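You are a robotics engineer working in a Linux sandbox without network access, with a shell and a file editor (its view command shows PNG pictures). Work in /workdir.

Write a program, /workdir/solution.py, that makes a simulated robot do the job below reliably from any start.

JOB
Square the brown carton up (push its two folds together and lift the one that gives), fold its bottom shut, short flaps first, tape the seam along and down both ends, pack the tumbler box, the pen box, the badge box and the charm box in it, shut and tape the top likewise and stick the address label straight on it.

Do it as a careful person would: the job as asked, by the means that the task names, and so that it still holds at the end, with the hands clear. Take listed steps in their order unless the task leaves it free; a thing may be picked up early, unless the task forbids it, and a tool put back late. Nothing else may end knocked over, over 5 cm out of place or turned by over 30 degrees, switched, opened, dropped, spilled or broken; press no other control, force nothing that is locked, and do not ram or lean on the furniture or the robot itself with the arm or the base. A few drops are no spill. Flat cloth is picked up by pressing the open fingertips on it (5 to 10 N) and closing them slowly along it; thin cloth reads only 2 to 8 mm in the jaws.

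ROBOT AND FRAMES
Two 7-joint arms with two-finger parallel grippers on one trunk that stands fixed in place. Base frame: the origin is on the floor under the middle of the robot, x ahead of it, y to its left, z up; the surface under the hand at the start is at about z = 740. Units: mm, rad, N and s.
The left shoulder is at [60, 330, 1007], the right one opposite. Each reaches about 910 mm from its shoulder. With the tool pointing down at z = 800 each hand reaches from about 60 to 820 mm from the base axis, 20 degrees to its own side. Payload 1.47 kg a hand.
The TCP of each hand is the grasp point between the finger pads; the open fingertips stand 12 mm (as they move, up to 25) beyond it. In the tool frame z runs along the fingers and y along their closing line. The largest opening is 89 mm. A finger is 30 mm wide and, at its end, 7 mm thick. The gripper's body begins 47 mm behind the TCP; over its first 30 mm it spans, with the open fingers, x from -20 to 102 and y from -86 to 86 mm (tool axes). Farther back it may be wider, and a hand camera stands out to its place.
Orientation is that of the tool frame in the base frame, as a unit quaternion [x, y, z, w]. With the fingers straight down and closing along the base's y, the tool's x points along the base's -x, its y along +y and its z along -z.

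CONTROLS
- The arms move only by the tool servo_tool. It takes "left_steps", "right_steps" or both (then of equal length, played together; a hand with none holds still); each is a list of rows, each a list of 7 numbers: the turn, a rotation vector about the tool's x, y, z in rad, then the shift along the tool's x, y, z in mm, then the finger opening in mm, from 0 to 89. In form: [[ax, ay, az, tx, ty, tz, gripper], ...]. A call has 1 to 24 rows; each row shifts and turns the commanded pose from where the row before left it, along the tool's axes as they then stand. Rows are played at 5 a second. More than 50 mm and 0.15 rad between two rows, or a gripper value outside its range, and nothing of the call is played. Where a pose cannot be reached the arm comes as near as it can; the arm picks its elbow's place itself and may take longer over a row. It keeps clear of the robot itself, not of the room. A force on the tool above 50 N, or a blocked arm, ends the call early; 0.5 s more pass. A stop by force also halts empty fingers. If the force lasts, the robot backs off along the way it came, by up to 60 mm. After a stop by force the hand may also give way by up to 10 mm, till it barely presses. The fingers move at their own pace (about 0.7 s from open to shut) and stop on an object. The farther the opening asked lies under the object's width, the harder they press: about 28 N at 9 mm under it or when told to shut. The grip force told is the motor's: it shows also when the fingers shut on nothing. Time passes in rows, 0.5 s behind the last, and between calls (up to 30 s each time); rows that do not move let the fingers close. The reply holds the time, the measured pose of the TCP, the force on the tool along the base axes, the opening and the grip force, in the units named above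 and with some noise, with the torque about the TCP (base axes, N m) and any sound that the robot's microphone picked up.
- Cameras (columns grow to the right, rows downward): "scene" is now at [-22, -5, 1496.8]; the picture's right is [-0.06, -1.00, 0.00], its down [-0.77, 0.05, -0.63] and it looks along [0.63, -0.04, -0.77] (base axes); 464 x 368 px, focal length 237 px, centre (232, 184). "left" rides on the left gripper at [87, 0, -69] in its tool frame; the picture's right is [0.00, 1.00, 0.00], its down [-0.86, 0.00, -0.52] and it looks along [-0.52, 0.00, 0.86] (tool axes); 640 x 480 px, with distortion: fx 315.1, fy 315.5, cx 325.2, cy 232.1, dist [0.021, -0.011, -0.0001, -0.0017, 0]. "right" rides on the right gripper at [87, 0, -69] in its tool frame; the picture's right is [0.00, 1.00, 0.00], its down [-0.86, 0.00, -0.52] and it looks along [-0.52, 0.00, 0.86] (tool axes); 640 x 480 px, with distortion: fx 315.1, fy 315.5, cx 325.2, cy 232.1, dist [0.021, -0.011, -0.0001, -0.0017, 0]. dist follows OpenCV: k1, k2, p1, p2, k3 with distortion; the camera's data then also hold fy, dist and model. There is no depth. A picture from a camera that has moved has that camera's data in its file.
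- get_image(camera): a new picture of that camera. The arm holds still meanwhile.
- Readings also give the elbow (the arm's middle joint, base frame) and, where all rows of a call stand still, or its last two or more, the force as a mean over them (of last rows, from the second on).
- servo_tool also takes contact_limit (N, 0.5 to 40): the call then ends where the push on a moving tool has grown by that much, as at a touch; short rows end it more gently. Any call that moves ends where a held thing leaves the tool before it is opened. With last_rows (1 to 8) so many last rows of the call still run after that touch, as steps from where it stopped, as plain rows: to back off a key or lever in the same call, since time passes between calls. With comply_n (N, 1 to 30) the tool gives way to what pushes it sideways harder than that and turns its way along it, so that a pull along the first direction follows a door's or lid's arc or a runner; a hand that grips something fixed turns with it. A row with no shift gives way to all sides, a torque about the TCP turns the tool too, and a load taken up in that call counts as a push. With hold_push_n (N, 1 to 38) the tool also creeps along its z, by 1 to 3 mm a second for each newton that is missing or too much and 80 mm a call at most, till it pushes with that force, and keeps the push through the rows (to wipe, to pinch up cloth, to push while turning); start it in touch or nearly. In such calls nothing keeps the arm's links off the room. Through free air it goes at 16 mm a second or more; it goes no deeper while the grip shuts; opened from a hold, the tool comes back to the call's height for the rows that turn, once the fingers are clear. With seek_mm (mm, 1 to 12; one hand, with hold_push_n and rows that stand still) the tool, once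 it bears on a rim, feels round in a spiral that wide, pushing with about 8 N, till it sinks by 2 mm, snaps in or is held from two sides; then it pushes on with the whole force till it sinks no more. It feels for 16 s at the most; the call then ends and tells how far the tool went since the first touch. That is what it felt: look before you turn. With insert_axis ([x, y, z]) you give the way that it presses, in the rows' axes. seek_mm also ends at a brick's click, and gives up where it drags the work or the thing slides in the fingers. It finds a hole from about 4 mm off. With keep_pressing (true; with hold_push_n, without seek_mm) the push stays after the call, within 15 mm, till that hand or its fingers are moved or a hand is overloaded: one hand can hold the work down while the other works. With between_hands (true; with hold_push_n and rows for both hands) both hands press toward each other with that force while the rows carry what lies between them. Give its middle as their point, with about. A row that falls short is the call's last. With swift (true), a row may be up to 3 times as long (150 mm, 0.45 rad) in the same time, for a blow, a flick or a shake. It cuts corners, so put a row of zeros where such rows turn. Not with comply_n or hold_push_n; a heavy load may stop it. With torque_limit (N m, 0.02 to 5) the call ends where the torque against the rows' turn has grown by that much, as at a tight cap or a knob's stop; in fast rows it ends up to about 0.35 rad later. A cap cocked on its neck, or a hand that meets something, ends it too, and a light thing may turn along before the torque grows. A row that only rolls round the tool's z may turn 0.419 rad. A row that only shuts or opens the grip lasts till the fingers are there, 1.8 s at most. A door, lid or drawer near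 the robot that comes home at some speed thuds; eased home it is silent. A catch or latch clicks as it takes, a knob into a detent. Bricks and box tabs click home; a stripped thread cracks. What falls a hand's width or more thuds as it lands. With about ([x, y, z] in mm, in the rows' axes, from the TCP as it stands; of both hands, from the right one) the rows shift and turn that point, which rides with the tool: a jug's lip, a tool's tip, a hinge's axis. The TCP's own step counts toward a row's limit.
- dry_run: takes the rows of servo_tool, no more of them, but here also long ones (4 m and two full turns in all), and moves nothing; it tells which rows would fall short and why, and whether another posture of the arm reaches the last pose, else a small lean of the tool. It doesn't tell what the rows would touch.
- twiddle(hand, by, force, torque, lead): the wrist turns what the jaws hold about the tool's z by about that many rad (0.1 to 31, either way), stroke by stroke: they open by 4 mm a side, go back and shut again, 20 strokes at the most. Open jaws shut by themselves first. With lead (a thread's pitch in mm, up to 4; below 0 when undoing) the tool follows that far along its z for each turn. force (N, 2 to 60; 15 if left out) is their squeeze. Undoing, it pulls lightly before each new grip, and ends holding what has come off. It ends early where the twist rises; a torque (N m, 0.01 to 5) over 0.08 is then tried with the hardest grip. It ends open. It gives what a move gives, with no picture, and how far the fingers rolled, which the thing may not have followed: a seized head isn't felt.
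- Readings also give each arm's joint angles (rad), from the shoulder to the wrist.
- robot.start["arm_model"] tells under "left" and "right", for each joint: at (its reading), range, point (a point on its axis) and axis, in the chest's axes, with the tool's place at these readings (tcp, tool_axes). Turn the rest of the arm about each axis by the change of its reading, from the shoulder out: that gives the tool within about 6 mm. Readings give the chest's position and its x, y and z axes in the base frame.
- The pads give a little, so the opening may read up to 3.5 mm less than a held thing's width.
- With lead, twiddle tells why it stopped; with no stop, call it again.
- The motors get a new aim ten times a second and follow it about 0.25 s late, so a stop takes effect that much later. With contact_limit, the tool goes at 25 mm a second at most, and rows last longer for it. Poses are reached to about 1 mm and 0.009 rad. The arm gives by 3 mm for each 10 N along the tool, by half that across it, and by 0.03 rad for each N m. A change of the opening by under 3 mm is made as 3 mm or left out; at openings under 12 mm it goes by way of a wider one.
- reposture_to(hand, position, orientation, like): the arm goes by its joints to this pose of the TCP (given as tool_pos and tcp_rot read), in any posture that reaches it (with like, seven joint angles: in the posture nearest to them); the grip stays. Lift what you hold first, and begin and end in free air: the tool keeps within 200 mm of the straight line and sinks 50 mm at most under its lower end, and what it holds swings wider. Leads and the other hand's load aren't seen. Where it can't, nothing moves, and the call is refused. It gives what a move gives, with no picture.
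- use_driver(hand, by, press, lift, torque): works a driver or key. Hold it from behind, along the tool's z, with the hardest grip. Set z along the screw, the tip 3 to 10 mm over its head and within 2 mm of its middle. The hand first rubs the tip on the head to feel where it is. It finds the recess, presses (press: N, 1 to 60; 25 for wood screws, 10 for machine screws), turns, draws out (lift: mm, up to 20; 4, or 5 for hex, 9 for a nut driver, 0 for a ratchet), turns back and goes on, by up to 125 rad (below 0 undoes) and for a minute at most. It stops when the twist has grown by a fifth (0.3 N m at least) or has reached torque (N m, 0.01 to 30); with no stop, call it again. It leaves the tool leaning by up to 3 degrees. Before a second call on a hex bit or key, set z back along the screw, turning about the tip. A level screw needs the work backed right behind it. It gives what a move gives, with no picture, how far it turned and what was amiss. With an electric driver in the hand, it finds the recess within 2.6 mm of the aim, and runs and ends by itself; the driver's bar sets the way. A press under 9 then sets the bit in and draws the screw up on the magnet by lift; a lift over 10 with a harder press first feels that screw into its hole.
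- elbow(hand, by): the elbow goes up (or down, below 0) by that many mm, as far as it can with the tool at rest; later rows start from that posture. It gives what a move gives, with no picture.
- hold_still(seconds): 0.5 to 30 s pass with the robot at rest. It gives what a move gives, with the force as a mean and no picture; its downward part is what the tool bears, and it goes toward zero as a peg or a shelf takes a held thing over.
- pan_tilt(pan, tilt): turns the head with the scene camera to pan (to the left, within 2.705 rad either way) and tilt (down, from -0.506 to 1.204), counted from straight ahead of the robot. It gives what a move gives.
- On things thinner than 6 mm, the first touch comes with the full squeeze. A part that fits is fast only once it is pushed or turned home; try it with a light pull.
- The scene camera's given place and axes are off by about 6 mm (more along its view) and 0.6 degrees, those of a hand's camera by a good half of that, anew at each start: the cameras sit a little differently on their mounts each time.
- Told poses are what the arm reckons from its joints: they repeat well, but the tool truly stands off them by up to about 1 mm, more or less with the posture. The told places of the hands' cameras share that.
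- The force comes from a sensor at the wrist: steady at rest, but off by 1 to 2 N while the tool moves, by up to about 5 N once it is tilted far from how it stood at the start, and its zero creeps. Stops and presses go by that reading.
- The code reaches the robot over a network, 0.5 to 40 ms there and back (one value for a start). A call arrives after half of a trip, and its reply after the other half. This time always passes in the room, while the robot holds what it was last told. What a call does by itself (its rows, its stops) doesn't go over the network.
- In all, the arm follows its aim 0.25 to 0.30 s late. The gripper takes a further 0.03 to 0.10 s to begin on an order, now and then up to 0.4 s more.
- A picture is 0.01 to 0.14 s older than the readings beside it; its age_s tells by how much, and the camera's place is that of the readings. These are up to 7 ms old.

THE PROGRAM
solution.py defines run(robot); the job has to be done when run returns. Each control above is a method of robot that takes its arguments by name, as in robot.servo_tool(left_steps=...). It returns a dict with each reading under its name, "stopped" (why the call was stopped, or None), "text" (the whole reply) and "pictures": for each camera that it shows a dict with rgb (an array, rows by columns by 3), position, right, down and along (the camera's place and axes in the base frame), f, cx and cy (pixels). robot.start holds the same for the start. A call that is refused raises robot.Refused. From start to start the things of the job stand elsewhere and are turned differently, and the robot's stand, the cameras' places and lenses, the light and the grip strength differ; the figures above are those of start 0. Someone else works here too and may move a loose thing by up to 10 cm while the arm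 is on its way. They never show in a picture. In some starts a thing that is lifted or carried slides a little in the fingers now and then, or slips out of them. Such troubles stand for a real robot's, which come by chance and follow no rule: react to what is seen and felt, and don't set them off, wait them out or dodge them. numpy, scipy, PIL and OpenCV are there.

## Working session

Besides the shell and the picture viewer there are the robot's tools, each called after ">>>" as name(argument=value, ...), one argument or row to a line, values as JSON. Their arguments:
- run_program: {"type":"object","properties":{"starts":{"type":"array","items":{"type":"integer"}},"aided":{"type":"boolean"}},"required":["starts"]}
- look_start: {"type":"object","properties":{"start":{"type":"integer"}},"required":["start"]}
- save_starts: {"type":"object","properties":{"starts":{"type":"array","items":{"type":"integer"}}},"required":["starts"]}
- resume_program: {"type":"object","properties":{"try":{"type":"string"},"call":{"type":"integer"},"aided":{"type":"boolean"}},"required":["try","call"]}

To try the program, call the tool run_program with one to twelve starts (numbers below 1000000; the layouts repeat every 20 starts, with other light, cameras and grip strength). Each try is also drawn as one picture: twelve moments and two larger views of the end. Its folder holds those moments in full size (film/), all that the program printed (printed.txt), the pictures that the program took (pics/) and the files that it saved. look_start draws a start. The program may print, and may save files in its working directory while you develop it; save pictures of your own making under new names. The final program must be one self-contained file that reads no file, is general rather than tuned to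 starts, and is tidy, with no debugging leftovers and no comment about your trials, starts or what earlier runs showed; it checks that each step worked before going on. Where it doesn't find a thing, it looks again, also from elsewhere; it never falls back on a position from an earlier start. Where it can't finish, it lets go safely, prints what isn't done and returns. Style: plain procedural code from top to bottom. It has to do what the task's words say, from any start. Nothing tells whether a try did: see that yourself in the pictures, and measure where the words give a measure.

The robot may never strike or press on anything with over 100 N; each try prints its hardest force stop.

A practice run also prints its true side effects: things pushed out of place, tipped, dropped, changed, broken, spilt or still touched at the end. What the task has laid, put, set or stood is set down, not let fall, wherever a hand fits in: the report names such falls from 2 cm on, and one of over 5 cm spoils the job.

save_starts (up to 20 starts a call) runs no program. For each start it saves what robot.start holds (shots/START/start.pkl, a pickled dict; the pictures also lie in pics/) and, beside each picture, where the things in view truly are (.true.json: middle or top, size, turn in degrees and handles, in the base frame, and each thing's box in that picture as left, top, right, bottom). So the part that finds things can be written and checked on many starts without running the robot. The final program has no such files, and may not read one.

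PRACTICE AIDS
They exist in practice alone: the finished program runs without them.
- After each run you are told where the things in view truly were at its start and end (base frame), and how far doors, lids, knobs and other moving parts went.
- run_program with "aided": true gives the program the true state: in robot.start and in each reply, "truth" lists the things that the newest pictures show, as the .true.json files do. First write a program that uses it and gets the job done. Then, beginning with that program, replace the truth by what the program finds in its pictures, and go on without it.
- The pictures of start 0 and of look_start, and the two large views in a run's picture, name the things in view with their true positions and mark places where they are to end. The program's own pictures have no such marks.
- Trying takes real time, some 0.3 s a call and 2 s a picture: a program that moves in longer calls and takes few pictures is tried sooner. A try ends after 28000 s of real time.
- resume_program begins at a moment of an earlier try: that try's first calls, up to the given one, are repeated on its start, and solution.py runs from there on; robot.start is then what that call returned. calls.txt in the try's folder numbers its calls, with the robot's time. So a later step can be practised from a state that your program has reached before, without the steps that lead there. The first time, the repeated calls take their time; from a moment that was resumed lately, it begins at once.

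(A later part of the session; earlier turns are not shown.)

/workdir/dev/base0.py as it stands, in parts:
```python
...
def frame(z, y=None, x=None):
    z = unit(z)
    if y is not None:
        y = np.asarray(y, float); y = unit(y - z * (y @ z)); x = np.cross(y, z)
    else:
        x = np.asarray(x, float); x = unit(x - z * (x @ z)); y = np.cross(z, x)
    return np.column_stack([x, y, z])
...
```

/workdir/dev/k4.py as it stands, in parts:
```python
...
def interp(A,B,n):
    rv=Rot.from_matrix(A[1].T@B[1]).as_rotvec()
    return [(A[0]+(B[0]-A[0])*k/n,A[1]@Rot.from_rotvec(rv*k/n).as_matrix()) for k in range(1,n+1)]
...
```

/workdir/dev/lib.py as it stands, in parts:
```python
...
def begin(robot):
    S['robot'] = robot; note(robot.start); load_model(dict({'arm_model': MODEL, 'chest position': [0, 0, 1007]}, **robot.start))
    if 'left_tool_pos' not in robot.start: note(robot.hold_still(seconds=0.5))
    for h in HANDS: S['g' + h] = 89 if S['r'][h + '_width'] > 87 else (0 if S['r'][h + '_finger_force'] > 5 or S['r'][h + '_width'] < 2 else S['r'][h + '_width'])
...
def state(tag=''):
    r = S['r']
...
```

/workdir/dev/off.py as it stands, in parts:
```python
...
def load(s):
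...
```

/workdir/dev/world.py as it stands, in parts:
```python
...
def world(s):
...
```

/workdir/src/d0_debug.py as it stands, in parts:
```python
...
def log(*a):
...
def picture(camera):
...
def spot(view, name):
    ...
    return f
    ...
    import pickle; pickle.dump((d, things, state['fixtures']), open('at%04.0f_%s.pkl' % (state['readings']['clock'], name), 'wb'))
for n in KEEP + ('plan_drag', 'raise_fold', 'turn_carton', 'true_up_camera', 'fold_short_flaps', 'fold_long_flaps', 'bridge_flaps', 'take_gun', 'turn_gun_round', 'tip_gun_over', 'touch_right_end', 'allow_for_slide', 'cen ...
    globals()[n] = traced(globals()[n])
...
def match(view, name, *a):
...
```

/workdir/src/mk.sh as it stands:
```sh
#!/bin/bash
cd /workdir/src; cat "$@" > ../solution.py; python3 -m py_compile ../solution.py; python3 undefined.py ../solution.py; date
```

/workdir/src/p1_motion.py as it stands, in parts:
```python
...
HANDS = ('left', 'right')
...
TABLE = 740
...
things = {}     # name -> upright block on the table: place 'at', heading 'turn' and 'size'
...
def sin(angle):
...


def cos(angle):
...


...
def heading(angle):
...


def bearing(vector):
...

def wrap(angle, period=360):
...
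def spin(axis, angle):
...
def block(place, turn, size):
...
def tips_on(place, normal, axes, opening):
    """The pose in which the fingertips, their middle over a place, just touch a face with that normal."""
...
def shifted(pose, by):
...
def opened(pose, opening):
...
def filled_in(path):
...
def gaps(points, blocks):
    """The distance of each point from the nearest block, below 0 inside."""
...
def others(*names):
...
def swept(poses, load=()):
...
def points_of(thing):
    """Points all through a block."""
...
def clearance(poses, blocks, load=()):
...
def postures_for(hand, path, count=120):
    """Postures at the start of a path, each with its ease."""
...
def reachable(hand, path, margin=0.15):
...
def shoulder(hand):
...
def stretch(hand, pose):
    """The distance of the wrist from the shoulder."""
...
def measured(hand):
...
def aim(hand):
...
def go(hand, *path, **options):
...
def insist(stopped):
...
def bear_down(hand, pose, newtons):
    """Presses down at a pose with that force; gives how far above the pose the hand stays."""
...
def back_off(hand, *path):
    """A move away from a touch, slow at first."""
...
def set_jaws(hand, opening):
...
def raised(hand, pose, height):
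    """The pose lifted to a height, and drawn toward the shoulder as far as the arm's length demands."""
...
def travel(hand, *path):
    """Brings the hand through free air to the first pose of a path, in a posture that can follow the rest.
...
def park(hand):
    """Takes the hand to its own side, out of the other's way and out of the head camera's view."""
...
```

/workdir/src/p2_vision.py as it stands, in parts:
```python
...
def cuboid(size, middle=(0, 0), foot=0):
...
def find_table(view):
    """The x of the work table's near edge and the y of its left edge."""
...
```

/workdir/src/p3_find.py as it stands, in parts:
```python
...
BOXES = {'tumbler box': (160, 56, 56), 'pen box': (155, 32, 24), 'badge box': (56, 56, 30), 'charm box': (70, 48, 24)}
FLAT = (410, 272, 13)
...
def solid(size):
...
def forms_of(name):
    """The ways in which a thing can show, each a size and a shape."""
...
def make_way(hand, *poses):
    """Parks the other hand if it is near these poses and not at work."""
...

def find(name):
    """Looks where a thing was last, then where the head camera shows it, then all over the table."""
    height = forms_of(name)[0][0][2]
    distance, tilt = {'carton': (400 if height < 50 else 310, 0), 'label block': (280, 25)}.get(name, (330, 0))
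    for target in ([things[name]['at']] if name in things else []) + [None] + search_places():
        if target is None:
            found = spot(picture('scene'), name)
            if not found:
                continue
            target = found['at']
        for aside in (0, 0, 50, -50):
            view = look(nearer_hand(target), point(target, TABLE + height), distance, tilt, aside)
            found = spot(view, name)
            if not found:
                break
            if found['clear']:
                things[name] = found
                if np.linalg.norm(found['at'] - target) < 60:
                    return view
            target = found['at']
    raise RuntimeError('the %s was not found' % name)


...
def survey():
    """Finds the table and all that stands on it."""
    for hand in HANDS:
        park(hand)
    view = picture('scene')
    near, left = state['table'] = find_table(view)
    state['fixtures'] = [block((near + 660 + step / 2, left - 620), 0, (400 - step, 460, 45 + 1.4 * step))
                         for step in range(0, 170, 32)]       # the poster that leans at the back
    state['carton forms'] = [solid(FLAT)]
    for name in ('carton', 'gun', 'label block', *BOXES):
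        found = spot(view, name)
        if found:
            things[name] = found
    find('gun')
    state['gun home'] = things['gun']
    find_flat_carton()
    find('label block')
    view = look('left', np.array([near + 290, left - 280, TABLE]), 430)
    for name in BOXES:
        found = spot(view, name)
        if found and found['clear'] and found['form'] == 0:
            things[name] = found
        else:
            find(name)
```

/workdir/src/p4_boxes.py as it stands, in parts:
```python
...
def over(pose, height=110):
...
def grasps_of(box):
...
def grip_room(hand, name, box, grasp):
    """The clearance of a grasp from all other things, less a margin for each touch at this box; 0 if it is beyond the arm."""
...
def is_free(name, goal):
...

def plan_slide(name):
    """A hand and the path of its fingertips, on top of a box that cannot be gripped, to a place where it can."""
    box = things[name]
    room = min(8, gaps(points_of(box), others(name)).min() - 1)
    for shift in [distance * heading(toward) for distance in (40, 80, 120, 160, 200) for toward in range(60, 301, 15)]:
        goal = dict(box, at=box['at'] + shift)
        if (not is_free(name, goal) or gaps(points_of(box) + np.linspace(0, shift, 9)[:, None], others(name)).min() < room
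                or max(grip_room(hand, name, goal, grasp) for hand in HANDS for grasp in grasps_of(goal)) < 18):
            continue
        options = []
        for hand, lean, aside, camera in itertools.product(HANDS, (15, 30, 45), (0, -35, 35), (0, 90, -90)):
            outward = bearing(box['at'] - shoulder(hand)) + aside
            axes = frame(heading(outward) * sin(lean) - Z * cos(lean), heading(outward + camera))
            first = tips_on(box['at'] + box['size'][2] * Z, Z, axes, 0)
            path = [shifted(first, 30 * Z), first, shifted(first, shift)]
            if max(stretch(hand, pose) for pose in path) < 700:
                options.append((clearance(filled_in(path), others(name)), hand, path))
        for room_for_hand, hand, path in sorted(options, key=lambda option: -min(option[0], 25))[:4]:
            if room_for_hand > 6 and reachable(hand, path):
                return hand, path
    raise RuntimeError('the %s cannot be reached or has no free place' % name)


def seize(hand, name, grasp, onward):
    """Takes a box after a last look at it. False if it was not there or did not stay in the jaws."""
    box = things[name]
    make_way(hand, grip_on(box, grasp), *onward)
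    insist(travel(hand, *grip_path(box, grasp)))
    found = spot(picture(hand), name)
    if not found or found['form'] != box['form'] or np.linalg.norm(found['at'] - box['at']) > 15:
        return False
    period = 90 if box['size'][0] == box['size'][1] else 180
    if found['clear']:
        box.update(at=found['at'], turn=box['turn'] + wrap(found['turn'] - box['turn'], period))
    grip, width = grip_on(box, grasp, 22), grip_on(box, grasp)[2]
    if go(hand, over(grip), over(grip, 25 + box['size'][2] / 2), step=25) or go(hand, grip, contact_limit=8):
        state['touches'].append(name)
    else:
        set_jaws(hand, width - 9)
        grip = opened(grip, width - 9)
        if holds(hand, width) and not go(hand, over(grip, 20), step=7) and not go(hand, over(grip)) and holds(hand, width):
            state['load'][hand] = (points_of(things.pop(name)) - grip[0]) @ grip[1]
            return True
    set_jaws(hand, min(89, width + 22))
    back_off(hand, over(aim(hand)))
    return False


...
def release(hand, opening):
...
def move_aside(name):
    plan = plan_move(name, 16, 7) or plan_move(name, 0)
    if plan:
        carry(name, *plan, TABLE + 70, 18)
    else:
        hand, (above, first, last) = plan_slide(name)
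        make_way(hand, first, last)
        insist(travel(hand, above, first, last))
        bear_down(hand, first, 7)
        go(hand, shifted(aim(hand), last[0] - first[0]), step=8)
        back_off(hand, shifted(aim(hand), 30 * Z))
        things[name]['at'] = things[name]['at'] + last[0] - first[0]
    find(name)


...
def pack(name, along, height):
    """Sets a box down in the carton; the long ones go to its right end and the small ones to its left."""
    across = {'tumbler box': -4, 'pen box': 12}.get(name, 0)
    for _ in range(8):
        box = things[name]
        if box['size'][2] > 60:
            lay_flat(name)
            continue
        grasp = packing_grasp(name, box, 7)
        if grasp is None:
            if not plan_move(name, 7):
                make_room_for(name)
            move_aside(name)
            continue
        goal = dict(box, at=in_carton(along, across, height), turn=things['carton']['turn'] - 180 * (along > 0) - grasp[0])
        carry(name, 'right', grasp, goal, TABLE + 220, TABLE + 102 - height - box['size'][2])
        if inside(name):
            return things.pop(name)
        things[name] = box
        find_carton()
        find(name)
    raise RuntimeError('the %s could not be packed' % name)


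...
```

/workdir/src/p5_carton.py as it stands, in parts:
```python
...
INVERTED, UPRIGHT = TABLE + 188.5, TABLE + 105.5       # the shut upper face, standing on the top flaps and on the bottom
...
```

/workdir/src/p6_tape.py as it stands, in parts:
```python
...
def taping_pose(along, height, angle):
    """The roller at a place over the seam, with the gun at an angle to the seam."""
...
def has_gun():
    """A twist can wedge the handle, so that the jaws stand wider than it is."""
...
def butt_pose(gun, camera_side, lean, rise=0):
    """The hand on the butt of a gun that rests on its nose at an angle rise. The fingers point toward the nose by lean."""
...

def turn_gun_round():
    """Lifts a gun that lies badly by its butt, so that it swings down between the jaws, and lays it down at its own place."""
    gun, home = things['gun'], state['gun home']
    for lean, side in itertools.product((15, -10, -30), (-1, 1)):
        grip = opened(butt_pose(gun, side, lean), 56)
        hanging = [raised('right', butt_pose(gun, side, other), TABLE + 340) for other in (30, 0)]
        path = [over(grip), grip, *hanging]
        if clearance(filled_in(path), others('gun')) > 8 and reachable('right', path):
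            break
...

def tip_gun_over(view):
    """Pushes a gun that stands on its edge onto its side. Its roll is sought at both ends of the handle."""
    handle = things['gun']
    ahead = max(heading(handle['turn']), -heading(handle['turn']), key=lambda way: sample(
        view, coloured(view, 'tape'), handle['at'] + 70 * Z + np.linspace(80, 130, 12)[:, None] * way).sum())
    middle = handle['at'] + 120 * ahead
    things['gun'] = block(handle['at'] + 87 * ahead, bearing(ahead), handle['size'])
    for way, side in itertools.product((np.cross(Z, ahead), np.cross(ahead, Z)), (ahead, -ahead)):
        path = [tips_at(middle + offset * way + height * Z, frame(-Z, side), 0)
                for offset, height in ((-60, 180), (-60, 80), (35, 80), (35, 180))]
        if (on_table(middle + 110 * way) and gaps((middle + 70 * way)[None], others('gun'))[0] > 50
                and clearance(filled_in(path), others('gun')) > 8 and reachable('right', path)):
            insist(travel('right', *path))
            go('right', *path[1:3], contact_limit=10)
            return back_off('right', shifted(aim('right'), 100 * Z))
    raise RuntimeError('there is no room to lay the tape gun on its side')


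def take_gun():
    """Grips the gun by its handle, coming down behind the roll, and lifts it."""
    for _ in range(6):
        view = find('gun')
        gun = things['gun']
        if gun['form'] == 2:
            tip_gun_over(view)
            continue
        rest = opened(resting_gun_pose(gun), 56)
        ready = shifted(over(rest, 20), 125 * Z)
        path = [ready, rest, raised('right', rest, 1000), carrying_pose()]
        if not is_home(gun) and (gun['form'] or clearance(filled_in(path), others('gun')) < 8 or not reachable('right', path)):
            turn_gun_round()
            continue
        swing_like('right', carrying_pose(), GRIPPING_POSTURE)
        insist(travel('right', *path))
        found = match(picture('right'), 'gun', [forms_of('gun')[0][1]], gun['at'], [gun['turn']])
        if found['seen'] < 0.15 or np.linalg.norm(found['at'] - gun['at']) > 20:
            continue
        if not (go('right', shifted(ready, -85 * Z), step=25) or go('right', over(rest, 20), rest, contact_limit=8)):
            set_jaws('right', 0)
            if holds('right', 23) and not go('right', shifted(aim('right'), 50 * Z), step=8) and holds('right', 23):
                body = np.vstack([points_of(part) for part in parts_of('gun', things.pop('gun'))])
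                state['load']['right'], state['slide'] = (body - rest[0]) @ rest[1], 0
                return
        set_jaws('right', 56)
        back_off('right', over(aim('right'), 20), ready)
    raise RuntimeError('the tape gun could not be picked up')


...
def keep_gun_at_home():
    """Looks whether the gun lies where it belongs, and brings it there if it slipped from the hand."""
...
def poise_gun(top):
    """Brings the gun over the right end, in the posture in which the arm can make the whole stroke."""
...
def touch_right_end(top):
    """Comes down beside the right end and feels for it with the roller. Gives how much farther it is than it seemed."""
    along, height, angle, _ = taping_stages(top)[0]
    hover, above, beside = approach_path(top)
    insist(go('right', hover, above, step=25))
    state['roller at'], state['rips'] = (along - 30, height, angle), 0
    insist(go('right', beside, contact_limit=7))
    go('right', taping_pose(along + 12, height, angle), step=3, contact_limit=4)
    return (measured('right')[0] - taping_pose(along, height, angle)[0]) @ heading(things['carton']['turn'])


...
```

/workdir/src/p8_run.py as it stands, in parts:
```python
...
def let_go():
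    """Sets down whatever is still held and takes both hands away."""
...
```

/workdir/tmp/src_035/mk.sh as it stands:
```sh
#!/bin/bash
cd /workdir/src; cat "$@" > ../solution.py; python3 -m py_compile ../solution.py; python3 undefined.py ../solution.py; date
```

```bash
cd /workdir/runs; r=054_start105; n=$(grep -n "== run_tape" $r/log.txt | head -1 | cut -d: -f1); sed -n "$n,$((n+50))p" $r/log.txt | cut -c1-100 | sed 's/<run_tape//' | awk '/lift_gun/{exit} {print}' | tail -22; grep -h "bridge_flaps<persist l" 054*/log.txt | awk -F'F\\[' '{split($2,a,"]"); n=split(a[1],b," "); printf "%s ", b[n]}'; echo; sed -n '533,546p' 054_start118/log.txt | cut -c1-130; sed -n '378,384p' 054_start106/log.txt | cut -c1-130; cd ../dev; cat > t.py <<'E'
exec(open('off.py').read())
load(9)
g=dict(block((384.6,-807.6),138.6,(310,126,60)),form=1)
p=butt_pose(g,-1,15); 
for h in (110,80,52):
    q=over(opened(p,56),h); print(q[0], swept([q])[:,1].min())
print(state['table'])
E
python3 t.py; cat b6.py
```

```text
366 roll r [ 630 -434 1007] F[ 4.3 -8.8 -4.4] w22.4 g28  
366    -> roll 11.5
368 round_corner r [ 622 -420 1039] F[ 3.7 -6.5 -4.9] w22.4 g28  
369 round_corner r [ 621 -418 1045] F[ 1.6 -3.4 -3.3] w22.1 g28 : rip 
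370 round_corner r [ 621 -416 1050] F[ 0.7 -2.2 -4. ] w22.1 g28  
374 run_tape<tape_seam r [ 586 -357 1113] F[ 0.  -0.7 -4.4] w22.1 g27  
374 == roll -2
375 roll r [ 586 -358 1104] F[ 1.8 -2.8 -0.8] w22.1 g28  
376 roll r [ 586 -359 1104] F[ 2.1 -3.9  3.9] w22.1 g28  
376 roll r [ 587 -359 1104] F[ 2.3 -4.7  4.8] w22.1 g27  
378 roll r [ 572 -336 1114] F[  7.5 -12.5  11.2] w22.8 g28  
380 roll r [ 554 -304 1118] F[ 4.6 -9.3  2.5] w23.1 g28  
381 roll r [ 553 -304 1118] F[ 5.9 -9.2  5.1] w23.1 g28  
383 roll r [ 536 -273 1120] F[ 5.2 -7.6  3.7] w23.1 g28  
383 roll r [ 536 -273 1120] F[ 3.7 -8.5  5.6] w23.1 g28  
385 roll r [ 518 -242 1123] F[ 4.6 -7.8  4.4] w23.1 g28  
387 roll r [ 500 -211 1124] F[ 4.4 -7.4  3.2] w23.1 g28  
388 roll r [ 500 -211 1124] F[ 4.9 -7.6  4.6] w23.1 g28  
388    -> roll 4.5
388 == allow_for_slide 4.544478524732667
388    -> allow_for_slide 4.5
388 RAISED run_tape RuntimeError('no tape comes off the roll') 
12. 12.7 13.1 12.9 10.9 11.5 16.5 15.1 14.3 14.3 15.1 14.5 10.1 16.4 11.4 13.5 12.6 12.8 14.3 11.4 15.1 13.8 11.2 12. 11.8 12.4 11.6 11.9 13.1 12.7 11.7 13.9 12.6 7.3 5.9 9.4 17.1 13.8 13.4 11.5 13.8 13.1 10.4 11.4 12.3 15.8 13.1 12.3 10. 10.4 10.7 14.7 11.9 12.1 11.2 12.1 11.3 11.4 13.2 6.3 15.8 15.5 13.4 9.9 9.2 7.9 8.5 8.1 8.2 8.4 
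944 travel<park l [ 331  457 1022] F[ 0.1 -0.8  0.7] w75.3  
946 travel<look r [ 471 -209 1142] F[ 0.1 -0.5 -0.3] w88.7  
946 SPOT v44 carton [ 531.8 -188.2] 117.8 form 0 clear true [ 533.5 -188.   876. ] 118.0 kbf=90 kw=89 fbf=90 ftf=1 lbf=90 ltf=0 lw
946 == bridge_flaps 928.5
950 travel<park r [ 329 -582 1020] F[ 0.2 -0.7 -0.3] w88.7  
950 take_posture<bridge_flaps l [ 332  457 1020] F[ 0.2 -0.5  0.7] w75.3  
953 SWING left [-0.4 -0.9 -0.1  2.7  0.1  1.  -1.6] [ 0.6  0.2  0.2  1.8  0.2  0.7 -0.5] True
956 change_posture<change_posture l [ 495 -119 1035] F[ 0.1 -0.5  0.8] w75.3  
956 POSTURE left [ 0.6  0.2  0.2  1.8  0.2  0.7 -0.5] [ 0.5  0.2  0.3  1.9  0.2  0.6 -0.4] 
957 ELBOW left [ 138.9  271.  1288.1] [ 138.9  271.  1288.1] [0.48, 0.16, 0.3, 1.85, 0.18, 0.65, -0.44]
962 bridge_flaps<persist l [ 492 -114  950] F[-2.7  3.  15.8] w77.2  
962 == bear_down left 23
963 bear_down<bridge_flaps l [ 492 -114  951] F[-0.6  0.6  3.7] w75.6  
963 bear_down<bridge_flaps l [ 492 -114  950] F[-1.5  1.9 13.4] w76.9  
655 ELBOW right [  94.  -535.9 1219. ] [ 138. -607. 1082.] [1.68, -1.39, -1.11, 1.68, -0.5, 1.18, 0.26]
656 == run_tape 928.5
656 == touch_right_end 928.5
659 touch_right_end<run_tape r [ 678 -526 1063] F[ 0.8 -2.5 -3.2] w24.8 g14  
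660 touch_right_end<run_tape r [ 678 -524 1054] F[-1.  -0.6 -1.2] w22.1 g28 : rip STOP stopped in row 1 (right hand): the force on
660 RAISED touch_right_end RuntimeError("a move was stopped: stopped in row 1 (right hand): the force on the tool changed by as mu
660 RAISED run_tape RuntimeError("a move was stopped: stopped in row 1 (right hand): the force on the tool changed by as much as w
[ 479.4 -912.5  879.3] -1016.8325188851788
[ 473.6 -907.4  850.3] -1011.6977157202379
[ 468.1 -902.6  823.2] -1006.9052327662929
(np.float64(244.0), np.float64(312.0))

def shot(tag):
    wait(0.5)
    r = state['robot'].get_image(camera='right'); cv2.imwrite('h%04.0f_%s.png' % (state['readings']['clock'], tag), r['pictures']['right']['rgb'][..., ::-1])
    r2 = state['robot'].get_image(camera='scene'); cv2.imwrite('s%04.0f_%s.png' % (state['readings']['clock'], tag), r2['pictures']['scene']['rgb'][..., ::-1])
    t = [t for t in r.get('truth', []) + r2.get('truth', []) if 'gun' in t['name']]
    p, a, _ = measured('right')
    log('HAND', tag, t and ((np.array(t[0]['centre']) - p) @ a, {k: v for k, v in t[0].items() if k not in ('box', 'name')}), 'F', force('right') @ a, 'T', (reading('right', 'torque') @ a * 1000), 'w', reading('right', 'width'))
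_go = go
def go(hand, *path, **k):
    r = _go(hand, *path, **k)
    if sys._getframe(1).f_code.co_name == 'turn_gun_round' and 'gun' not in things: shot('hang')
    return r
_travel = travel
def travel(hand, *path):
    r = _travel(hand, *path)
    if sys._getframe(1).f_code.co_name == 'turn_gun_round' and 'gun' not in things: shot('entry')
    return r
def run(robot):
    begin(robot)
    for hand in HANDS: park(hand)
    view = picture('scene'); state['table'] = find_table(view); state['carton forms'] = [solid(FLAT)]
    for name in ('carton', 'gun', 'label block', *BOXES):
        found = spot(view, name)
        if found: things[name] = found
    find('gun'); state['gun home'] = things['gun']
    top = INVERTED; flat = things['carton']
    try:
        take_gun(); shot('lifted')
        things['carton'] = block((505, -230), 120, FLAT)
        poise_gun(top); shot('hover')
        path = stroke_path(top)
        go('right', *path[:3], step=25); shot('start')
        go('right', *path[3:12], step=12); shot('mid')
        go('right', *path[12:-2], step=12); shot('end')
        go('right', *path[-2:], taping_pose(-60, top + 90, 35), hovering_pose(top, 60)); shot('left')
        things['carton'] = flat
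        lay_gun_down(); find('gun')
        if is_home(things['gun']):
            home = state['gun home']; state['gun home'] = dict(home, form=1); gun = things['gun']
            _bp = butt_pose
            globals()['butt_pose'] = lambda g, side, lean, rise=0: _bp(g, -side if g is state['gun home'] else side, lean, rise)
            turn_gun_round()
            globals()['butt_pose'] = _bp; state['gun home'] = home
        keep_gun_at_home()
    except RuntimeError as e: print(e)
    let_go()
```

```bash
cd /workdir/src; python3 - <<'E'
def sub(f, a, b):
    s = open(f).read(); assert s.count(a) == 1, (f, a, s.count(a)); open(f, 'w').write(s.replace(a, b))
def cut(f, a, b, new):
    s = open(f).read(); i = s.index(a); j = s.index(b, i); open(f, 'w').write(s[:i] + new + s[j:])

# sliding, shared by boxes and gun
cut('p4_boxes.py', 'def plan_slide(name):', 'def seize(', '''def ways_out(name):
    """The shifts that bring a box which cannot be gripped to a place where it can."""
    box = things[name]
    room = min(8, gaps(points_of(box), others(name)).min() - 1)
    for shift in [distance * heading(toward) for distance in (40, 80, 120, 160, 200) for toward in range(60, 301, 15)]:
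        goal = dict(box, at=box['at'] + shift)
        if (is_free(name, goal) and gaps(points_of(box) + np.linspace(0, shift, 9)[:, None], others(name)).min() >= room
                and max(grip_room(hand, name, goal, grasp) for hand in HANDS for grasp in grasps_of(goal)) >= 18):
            yield shift


def slide(name, shifts, newtons):
    """Presses the fingertips on top of a thing and draws it by the first of these shifts that a hand can make."""
    thing = things[name]
    for shift in shifts:
        options = []
        for hand, lean, aside, camera in itertools.product(HANDS, (15, 30, 45), (0, -35, 35), (0, 90, -90)):
            outward = bearing(thing['at'] - shoulder(hand)) + aside
            axes = frame(heading(outward) * sin(lean) - Z * cos(lean), heading(outward + camera))
            first = tips_on(thing['at'] + thing['size'][2] * Z, Z, axes, 0)
            path = [shifted(first, 30 * Z), first, shifted(first, shift)]
            if max(stretch(hand, pose) for pose in path) < 700:
                options.append((clearance(filled_in(path), others(name)), hand, path))
        for room, hand, path in sorted(options, key=lambda option: -min(option[0], 25))[:4]:
            if room > 6 and reachable(hand, path):
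                make_way(hand, *path)
                insist(travel(hand, *path))
                bear_down(hand, path[1], newtons)
                go(hand, shifted(aim(hand), shift), step=8)
                back_off(hand, shifted(aim(hand), 30 * Z))
                things[name] = dict(thing, at=thing['at'] + shift)
                return
    raise RuntimeError('the %s cannot be reached or has no free place' % name)


''')
cut('p4_boxes.py', "        hand, (above, first, last) = plan_slide(name)", "    find(name)", "        slide(name, ways_out(name), 7)\n")

cut('p6_tape.py', 'def turn_gun_round():', 'def tip_gun_over(', '''def gun_lane():
    """Where a gun that lay badly is put straight, clear of the carton and of the table's edges."""
    near, left = state['table']
    return dict(block((near + 270, max(-620, left - 1020)), 0, state['gun home']['size']), form=0)


def lay_by_butt(side, first_lean, last_lean):
    """Lowers the hanging gun till its nose touches, and then its butt, which trails the nose along the table."""
    lane = gun_lane()
    above = shifted(butt_pose(lane, side, first_lean, 80), 50 * Z)
    arc = [butt_pose(lane, side, np.interp(rise, [0, 70], [last_lean, first_lean]), rise) for rise in range(80, -1, -10)]
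    stopped = travel('right', above, *arc)
    insist(has_gun() and stopped)
    drawn_back = 0
    for pose in arc:
        while has_gun() and go('right', shifted(pose, -drawn_back * X), step=10, twist=4, contact_limit=7):
            if pose is arc[-1] or drawn_back > 90:
                break
            go('right', shifted(aim('right'), -20 * X + 3 * Z), step=8)
            drawn_back += 20
    things['gun'] = dict(lane, at=lane['at'] - drawn_back * X)


def turn_gun_round():
    """Lifts a gun that lies badly by its butt and lays it straight; one that lies on its roll goes over its nose.

    A gun whose butt is out of reach is drawn nearer first.
    """
    gun = things['gun']
    for lean, side in itertools.product((40, 15, -10, -30), (-1, 1)):
        grip = opened(butt_pose(gun, side, lean), 56)
        path = [over(grip), grip, raised('right', grip, TABLE + 340)]
        if clearance(filled_in(path), others('gun')) > 8 and reachable('right', path):
            break
    else:
        way = gun_lane()['at'] - gun['at']
        return slide('gun', [way * min(1, most / np.linalg.norm(way)) for most in (160, 80)], 10)
    insist(travel('right', *path))
    found = match(picture('right'), 'gun', [forms_of('gun')[gun['form']][1]], gun['at'], [gun['turn']])
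    if found['seen'] > 0.5 and np.linalg.norm(found['at'] - gun['at']) < 20:
        grip = opened(butt_pose(dict(gun, at=found['at'], turn=found['turn']), side, lean), 56)
    if not (go('right', over(grip), over(grip, 45), step=25) or go('right', grip, contact_limit=8)):
        set_jaws('right', 0)
    if has_gun():
        things.pop('gun')
        state['load']['right'] = np.vstack([cuboid((70, 130, 285)) @ spin(Y, -side * angle) for angle in (0, 45, 90 - lean)])
        go('right', opened(path[-1], 0), step=12)
        if gun['form'] and lean > 0:
            lay_by_butt(-side, 110 - lean, 25)
        else:
            lay_by_butt(side, lean, lean)
    release('right', 56)
    back_off('right', over(aim('right')))


''')
sub('p6_tape.py', '''    for _ in range(6):
        view = find('gun')''', '''    for _ in range(8):
        view = find('gun')''')
sub('p6_tape.py', '''    return (measured('right')[0] - taping_pose(along, height, angle)[0]) @ heading(things['carton']['turn'])''',
'''    bear_down('left', aim('left'), 23)      # a stop eases both hands
    return 3 + (measured('right')[0] - taping_pose(along, height, angle)[0]) @ heading(things['carton']['turn'])''')
sub('p3_find.py', '''                         for step in range(0, 170, 32)]       # the poster that leans at the back
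''', '''                         for step in range(0, 170, 32)]       # the poster that leans at the back
    state['fixtures'].append(block((500, left - 1410), 0, (2000, 200, 1000)))        # the wall on the right
''')
E
sed -i "s/'lay_gun_down', 'keep_gun_at_home'/'lay_gun_down', 'lay_by_butt', 'slide', 'keep_gun_at_home'/" d0_debug.py
cd ../dev; cat > t.py <<'E'
exec(open('world.py').read())
for s in range(20):
    world(s); near, left = state['table']; g = things['gun']; state['gun home'] = g; lane = gun_lane()
    state['fixtures'].append(block((500, left - 1410), 0, (2000, 200, 1000)))
    things['carton'] = block((505, -230), 120, (247, 177, 250)); things.pop('gun')
    out = []
    for side in (-1, 1):
        for f, l in ((70, 25), (95, 25), (40, 40), (15, 15), (-10, -10), (-30, -30)):
            arc = [butt_pose(lane, side, np.interp(r, [0, 70], [l, f]), r) for r in range(80, -1, -10)]
            path = [shifted(arc[0], 50 * Z)] + arc
            out.append('%.2f' % max(postures_for('right', path)[1], default=-9))
    picks = ['%.2f' % max(postures_for('right', [over(butt_pose(dict(lane, form=1), side, lean)), butt_pose(dict(lane, form=1), side, lean), raised('right', butt_pose(dict(lane, form=1), side, lean), TABLE + 340)])[1], default=-9) for lean in (40, 15) for side in (-1, 1)]
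    print(s, near, left, g['at'][:2].round(), lane['at'][:2], *out, '|', *picks, flush=True)
E
python3 t.py
```

```text
0 244.0 372.0 [ 466. -575.] [ 514. -620.] 0.50 0.44 0.50 0.50 -9.00 -9.00 0.50 0.26 0.50 0.50 -9.00 -9.00 | 0.50 0.50 0.50 0.50
1 344.0 380.0 [ 620. -541.] [ 614. -620.] 0.50 0.38 0.50 -9.00 -9.00 -9.00 0.50 0.37 0.50 -9.00 -9.00 -9.00 | 0.50 0.50 0.50 0.50
2 200.0 424.0 [ 545. -504.] [ 470. -596.] 0.50 0.35 0.50 0.50 -9.00 -9.00 0.50 0.34 0.50 0.50 -9.00 -9.00 | 0.50 0.50 0.50 0.50
3 352.0 328.0 [ 678. -653.] [ 622. -620.] 0.50 0.48 0.50 -9.00 -9.00 -9.00 0.50 0.39 0.50 -9.00 -9.00 -9.00 | 0.50 0.50 0.50 0.50
4 336.0 316.0 [ 562. -637.] [ 606. -620.] 0.50 0.34 0.50 -9.00 -9.00 -9.00 0.50 0.35 0.50 -9.00 -9.00 -9.00 | 0.50 0.50 0.50 0.50
5 200.0 460.0 [ 482. -451.] [ 470. -560.] 0.50 0.38 0.45 0.50 0.50 -9.00 0.50 0.14 0.50 0.50 0.50 -9.00 | 0.45 0.37 0.48 0.48
6 392.0 472.0 [ 602. -497.] [ 662. -548.] 0.50 0.38 0.50 -9.00 -9.00 -9.00 0.50 0.36 0.50 -9.00 -9.00 -9.00 | 0.50 0.50 0.39 0.50
7 364.0 372.0 [ 589. -593.] [ 634. -620.] 0.50 0.42 0.50 -9.00 -9.00 -9.00 0.50 0.42 0.50 -9.00 -9.00 -9.00 | 0.50 0.50 0.50 0.50
8 292.0 484.0 [ 529. -493.] [ 562. -536.] 0.50 0.43 0.50 0.50 -9.00 -9.00 0.50 0.15 0.50 0.50 -9.00 -9.00 | 0.50 0.50 0.50 0.50
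9 244.0 312.0 [ 570. -680.] [ 514. -620.] 0.50 0.44 0.50 0.50 -9.00 -9.00 0.50 0.26 0.50 0.50 -9.00 -9.00 | 0.50 0.50 0.50 0.50
10 288.0 440.0 [ 571. -495.] [ 558. -580.] 0.50 0.47 0.50 0.50 -9.00 -9.00 0.50 0.27 0.50 0.50 -9.00 -9.00 | 0.50 0.50 0.50 0.50
11 200.0 384.0 [ 431. -592.] [ 470. -620.] 0.50 0.34 0.50 0.50 -9.00 -9.00 0.50 0.30 0.50 0.50 -9.00 -9.00 | 0.50 0.50 0.50 0.50
12 256.0 332.0 [ 587. -643.] [ 526. -620.] 0.50 0.46 0.50 0.50 -9.00 -9.00 0.50 0.34 0.50 0.50 -9.00 -9.00 | 0.50 0.50 0.50 0.50
13 240.0 320.0 [ 570. -653.] [ 510. -620.] 0.50 0.43 0.50 0.50 -9.00 -9.00 0.50 0.23 0.50 0.50 -9.00 -9.00 | 0.50 0.50 0.50 0.50
14 404.0 388.0 [ 639. -568.] [ 674. -620.] 0.50 0.50 0.50 -9.00 -9.00 -9.00 0.50 0.47 0.50 -9.00 -9.00 -9.00 | 0.50 0.50 0.50 0.50
15 232.0 440.0 [ 456. -513.] [ 502. -580.] 0.50 0.42 0.50 0.50 -9.00 -9.00 0.50 0.25 0.50 0.50 -9.00 -9.00 | 0.50 0.48 0.50 0.50
16 344.0 328.0 [ 596. -611.] [ 614. -620.] 0.50 0.38 0.50 -9.00 -9.00 -9.00 0.50 0.37 0.50 -9.00 -9.00 -9.00 | 0.50 0.50 0.50 0.50
17 276.0 328.0 [ 507. -659.] [ 546. -620.] 0.50 0.49 0.50 0.50 -9.00 -9.00 0.50 0.30 0.50 0.50 -9.00 -9.00 | 0.50 0.50 0.50 0.50
18 400.0 448.0 [ 682. -504.] [ 670. -572.] 0.50 0.37 0.50 -9.00 -9.00 -9.00 0.50 0.40 0.50 -9.00 -9.00 -9.00 | 0.50 0.50 0.50 0.50
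19 388.0 376.0 [ 708. -627.] [ 658. -620.] 0.50 0.50 0.50 -9.00 -9.00 -9.00 0.50 0.49 0.50 -9.00 -9.00 -9.00 | 0.50 0.50 0.50 0.50
```

```bash
cd /workdir/src; python3 - <<'E'
def cut(f, a, b, new):
    s = open(f).read(); i = s.index(a); j = s.index(b, i); open(f, 'w').write(s[:i] + new + s[j:])
cut('p6_tape.py', 'def lay_by_butt(', 'def tip_gun_over(', '''def flip_gun(side, lean):
    """Lifts the gun by its butt, swings it past plumb and lays it down over its nose, on its other side."""
    lane, drawn_back = gun_lane(), 0
    things.pop('gun')
    state['load']['right'] = np.vstack([cuboid((70, 130, 285)) @ spin(Y, -side * angle) for angle in (0, 45, 90 - lean)])
    go('right', raised('right', aim('right'), TABLE + 340), step=12)
    arc = [butt_pose(lane, -side, np.interp(rise, [0, 70], [25, 110 - lean]), rise) for rise in range(80, -1, -10)]
    if has_gun():
        insist(travel('right', shifted(arc[0], 50 * Z), *arc) and has_gun())
    for pose in arc:
        while has_gun() and go('right', shifted(pose, -drawn_back * X), step=10, twist=4, contact_limit=7):
            if pose is arc[-1] or drawn_back > 90:
                break
            go('right', shifted(aim('right'), -20 * X + 3 * Z), step=8)       # the nose has stubbed on the table
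            drawn_back += 20
    things['gun'] = lane


def turn_gun_round():
    """Takes a gun that lies badly by its butt, and flips it or draws it straight. One out of reach is slid nearer first."""
    gun, lane = things['gun'], gun_lane()
    for lean, side in itertools.product((40, 15, -10, -30), (-1, 1)):
        grip, flip = opened(butt_pose(gun, side, lean), 56), gun['form'] and lean > 0
        drawn = [dict(gun, at=lane['at'], turn=turn) for turn in np.linspace(wrap(gun['turn']), 0, 7)]
        onward = [raised('right', grip, TABLE + 340)] if flip else [butt_pose(stage, side, lean) for stage in drawn]
        path = [over(grip), grip, *onward]
        if clearance(filled_in(path), others('gun')) > 8 and reachable('right', path):
            break
    else:
        way = lane['at'] - gun['at']
        return slide('gun', [way * min(1, most / np.linalg.norm(way)) for most in (160, 80)], 10)
    insist(travel('right', *path))
    found = match(picture('right'), 'gun', [forms_of('gun')[gun['form']][1]], gun['at'], [gun['turn']])
    if found['seen'] > 0.5 and np.linalg.norm(found['at'] - gun['at']) < 20:
        grip = opened(butt_pose(dict(gun, at=found['at'], turn=found['turn']), side, lean), 56)
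    if not (go('right', over(grip), over(grip, 45), step=25) or go('right', grip, contact_limit=8)):
        set_jaws('right', 0)
    if has_gun() and flip:
        flip_gun(side, lean)
    elif has_gun():
        go('right', *onward, step=12, twist=5, contact_limit=15)
        things['gun'] = drawn[-1]
    release('right', 56)
    back_off('right', over(aim('right')))


''')
E
sed -i "s/'lay_by_butt'/'flip_gun'/" d0_debug.py
cat > ../dev/b7.py <<'E'


def run(robot):
    begin(robot)
    for hand in HANDS: park(hand)
    view = picture('scene'); near, left = state['table'] = find_table(view); state['carton forms'] = [solid(FLAT)]
    state['fixtures'] = [block((near + 660 + step / 2, left - 620), 0, (400 - step, 460, 45 + 1.4 * step)) for step in range(0, 170, 32)]
    state['fixtures'].append(block((500, left - 1410), 0, (2000, 200, 1000)))
    for name in ('carton', 'gun', 'label block', *BOXES):
        found = spot(view, name)
        if found: things[name] = found
    find('gun'); state['gun home'] = things['gun']
    flat = things['carton']; rng = np.random.default_rng(int(abs(robot.start['left_tool_pos'][0]) * 10))
    for k in range(3):
        try:
            take_gun()
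            things['carton'] = block((505, -230), 120, FLAT)
            poise_gun(INVERTED)
            go('right', taping_pose(-330 - 60 * rng.random(), 800 + 40 * rng.random(), 60 + 80 * rng.random()), step=30)
            log('DROP'); release('right', 56); things['gun'] = state['gun home']; things['carton'] = flat
            go('right', shifted(aim('right'), 60 * Z))
            keep_gun_at_home()
            print('home', k, round(state['readings']['clock']))
        except RuntimeError as e:
            print(e); break
    let_go()
E
./mk.sh p[1-8]_*.py d0_debug.py ../dev/b7.py
```

```text
undefined Spy line 1979
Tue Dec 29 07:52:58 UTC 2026
```

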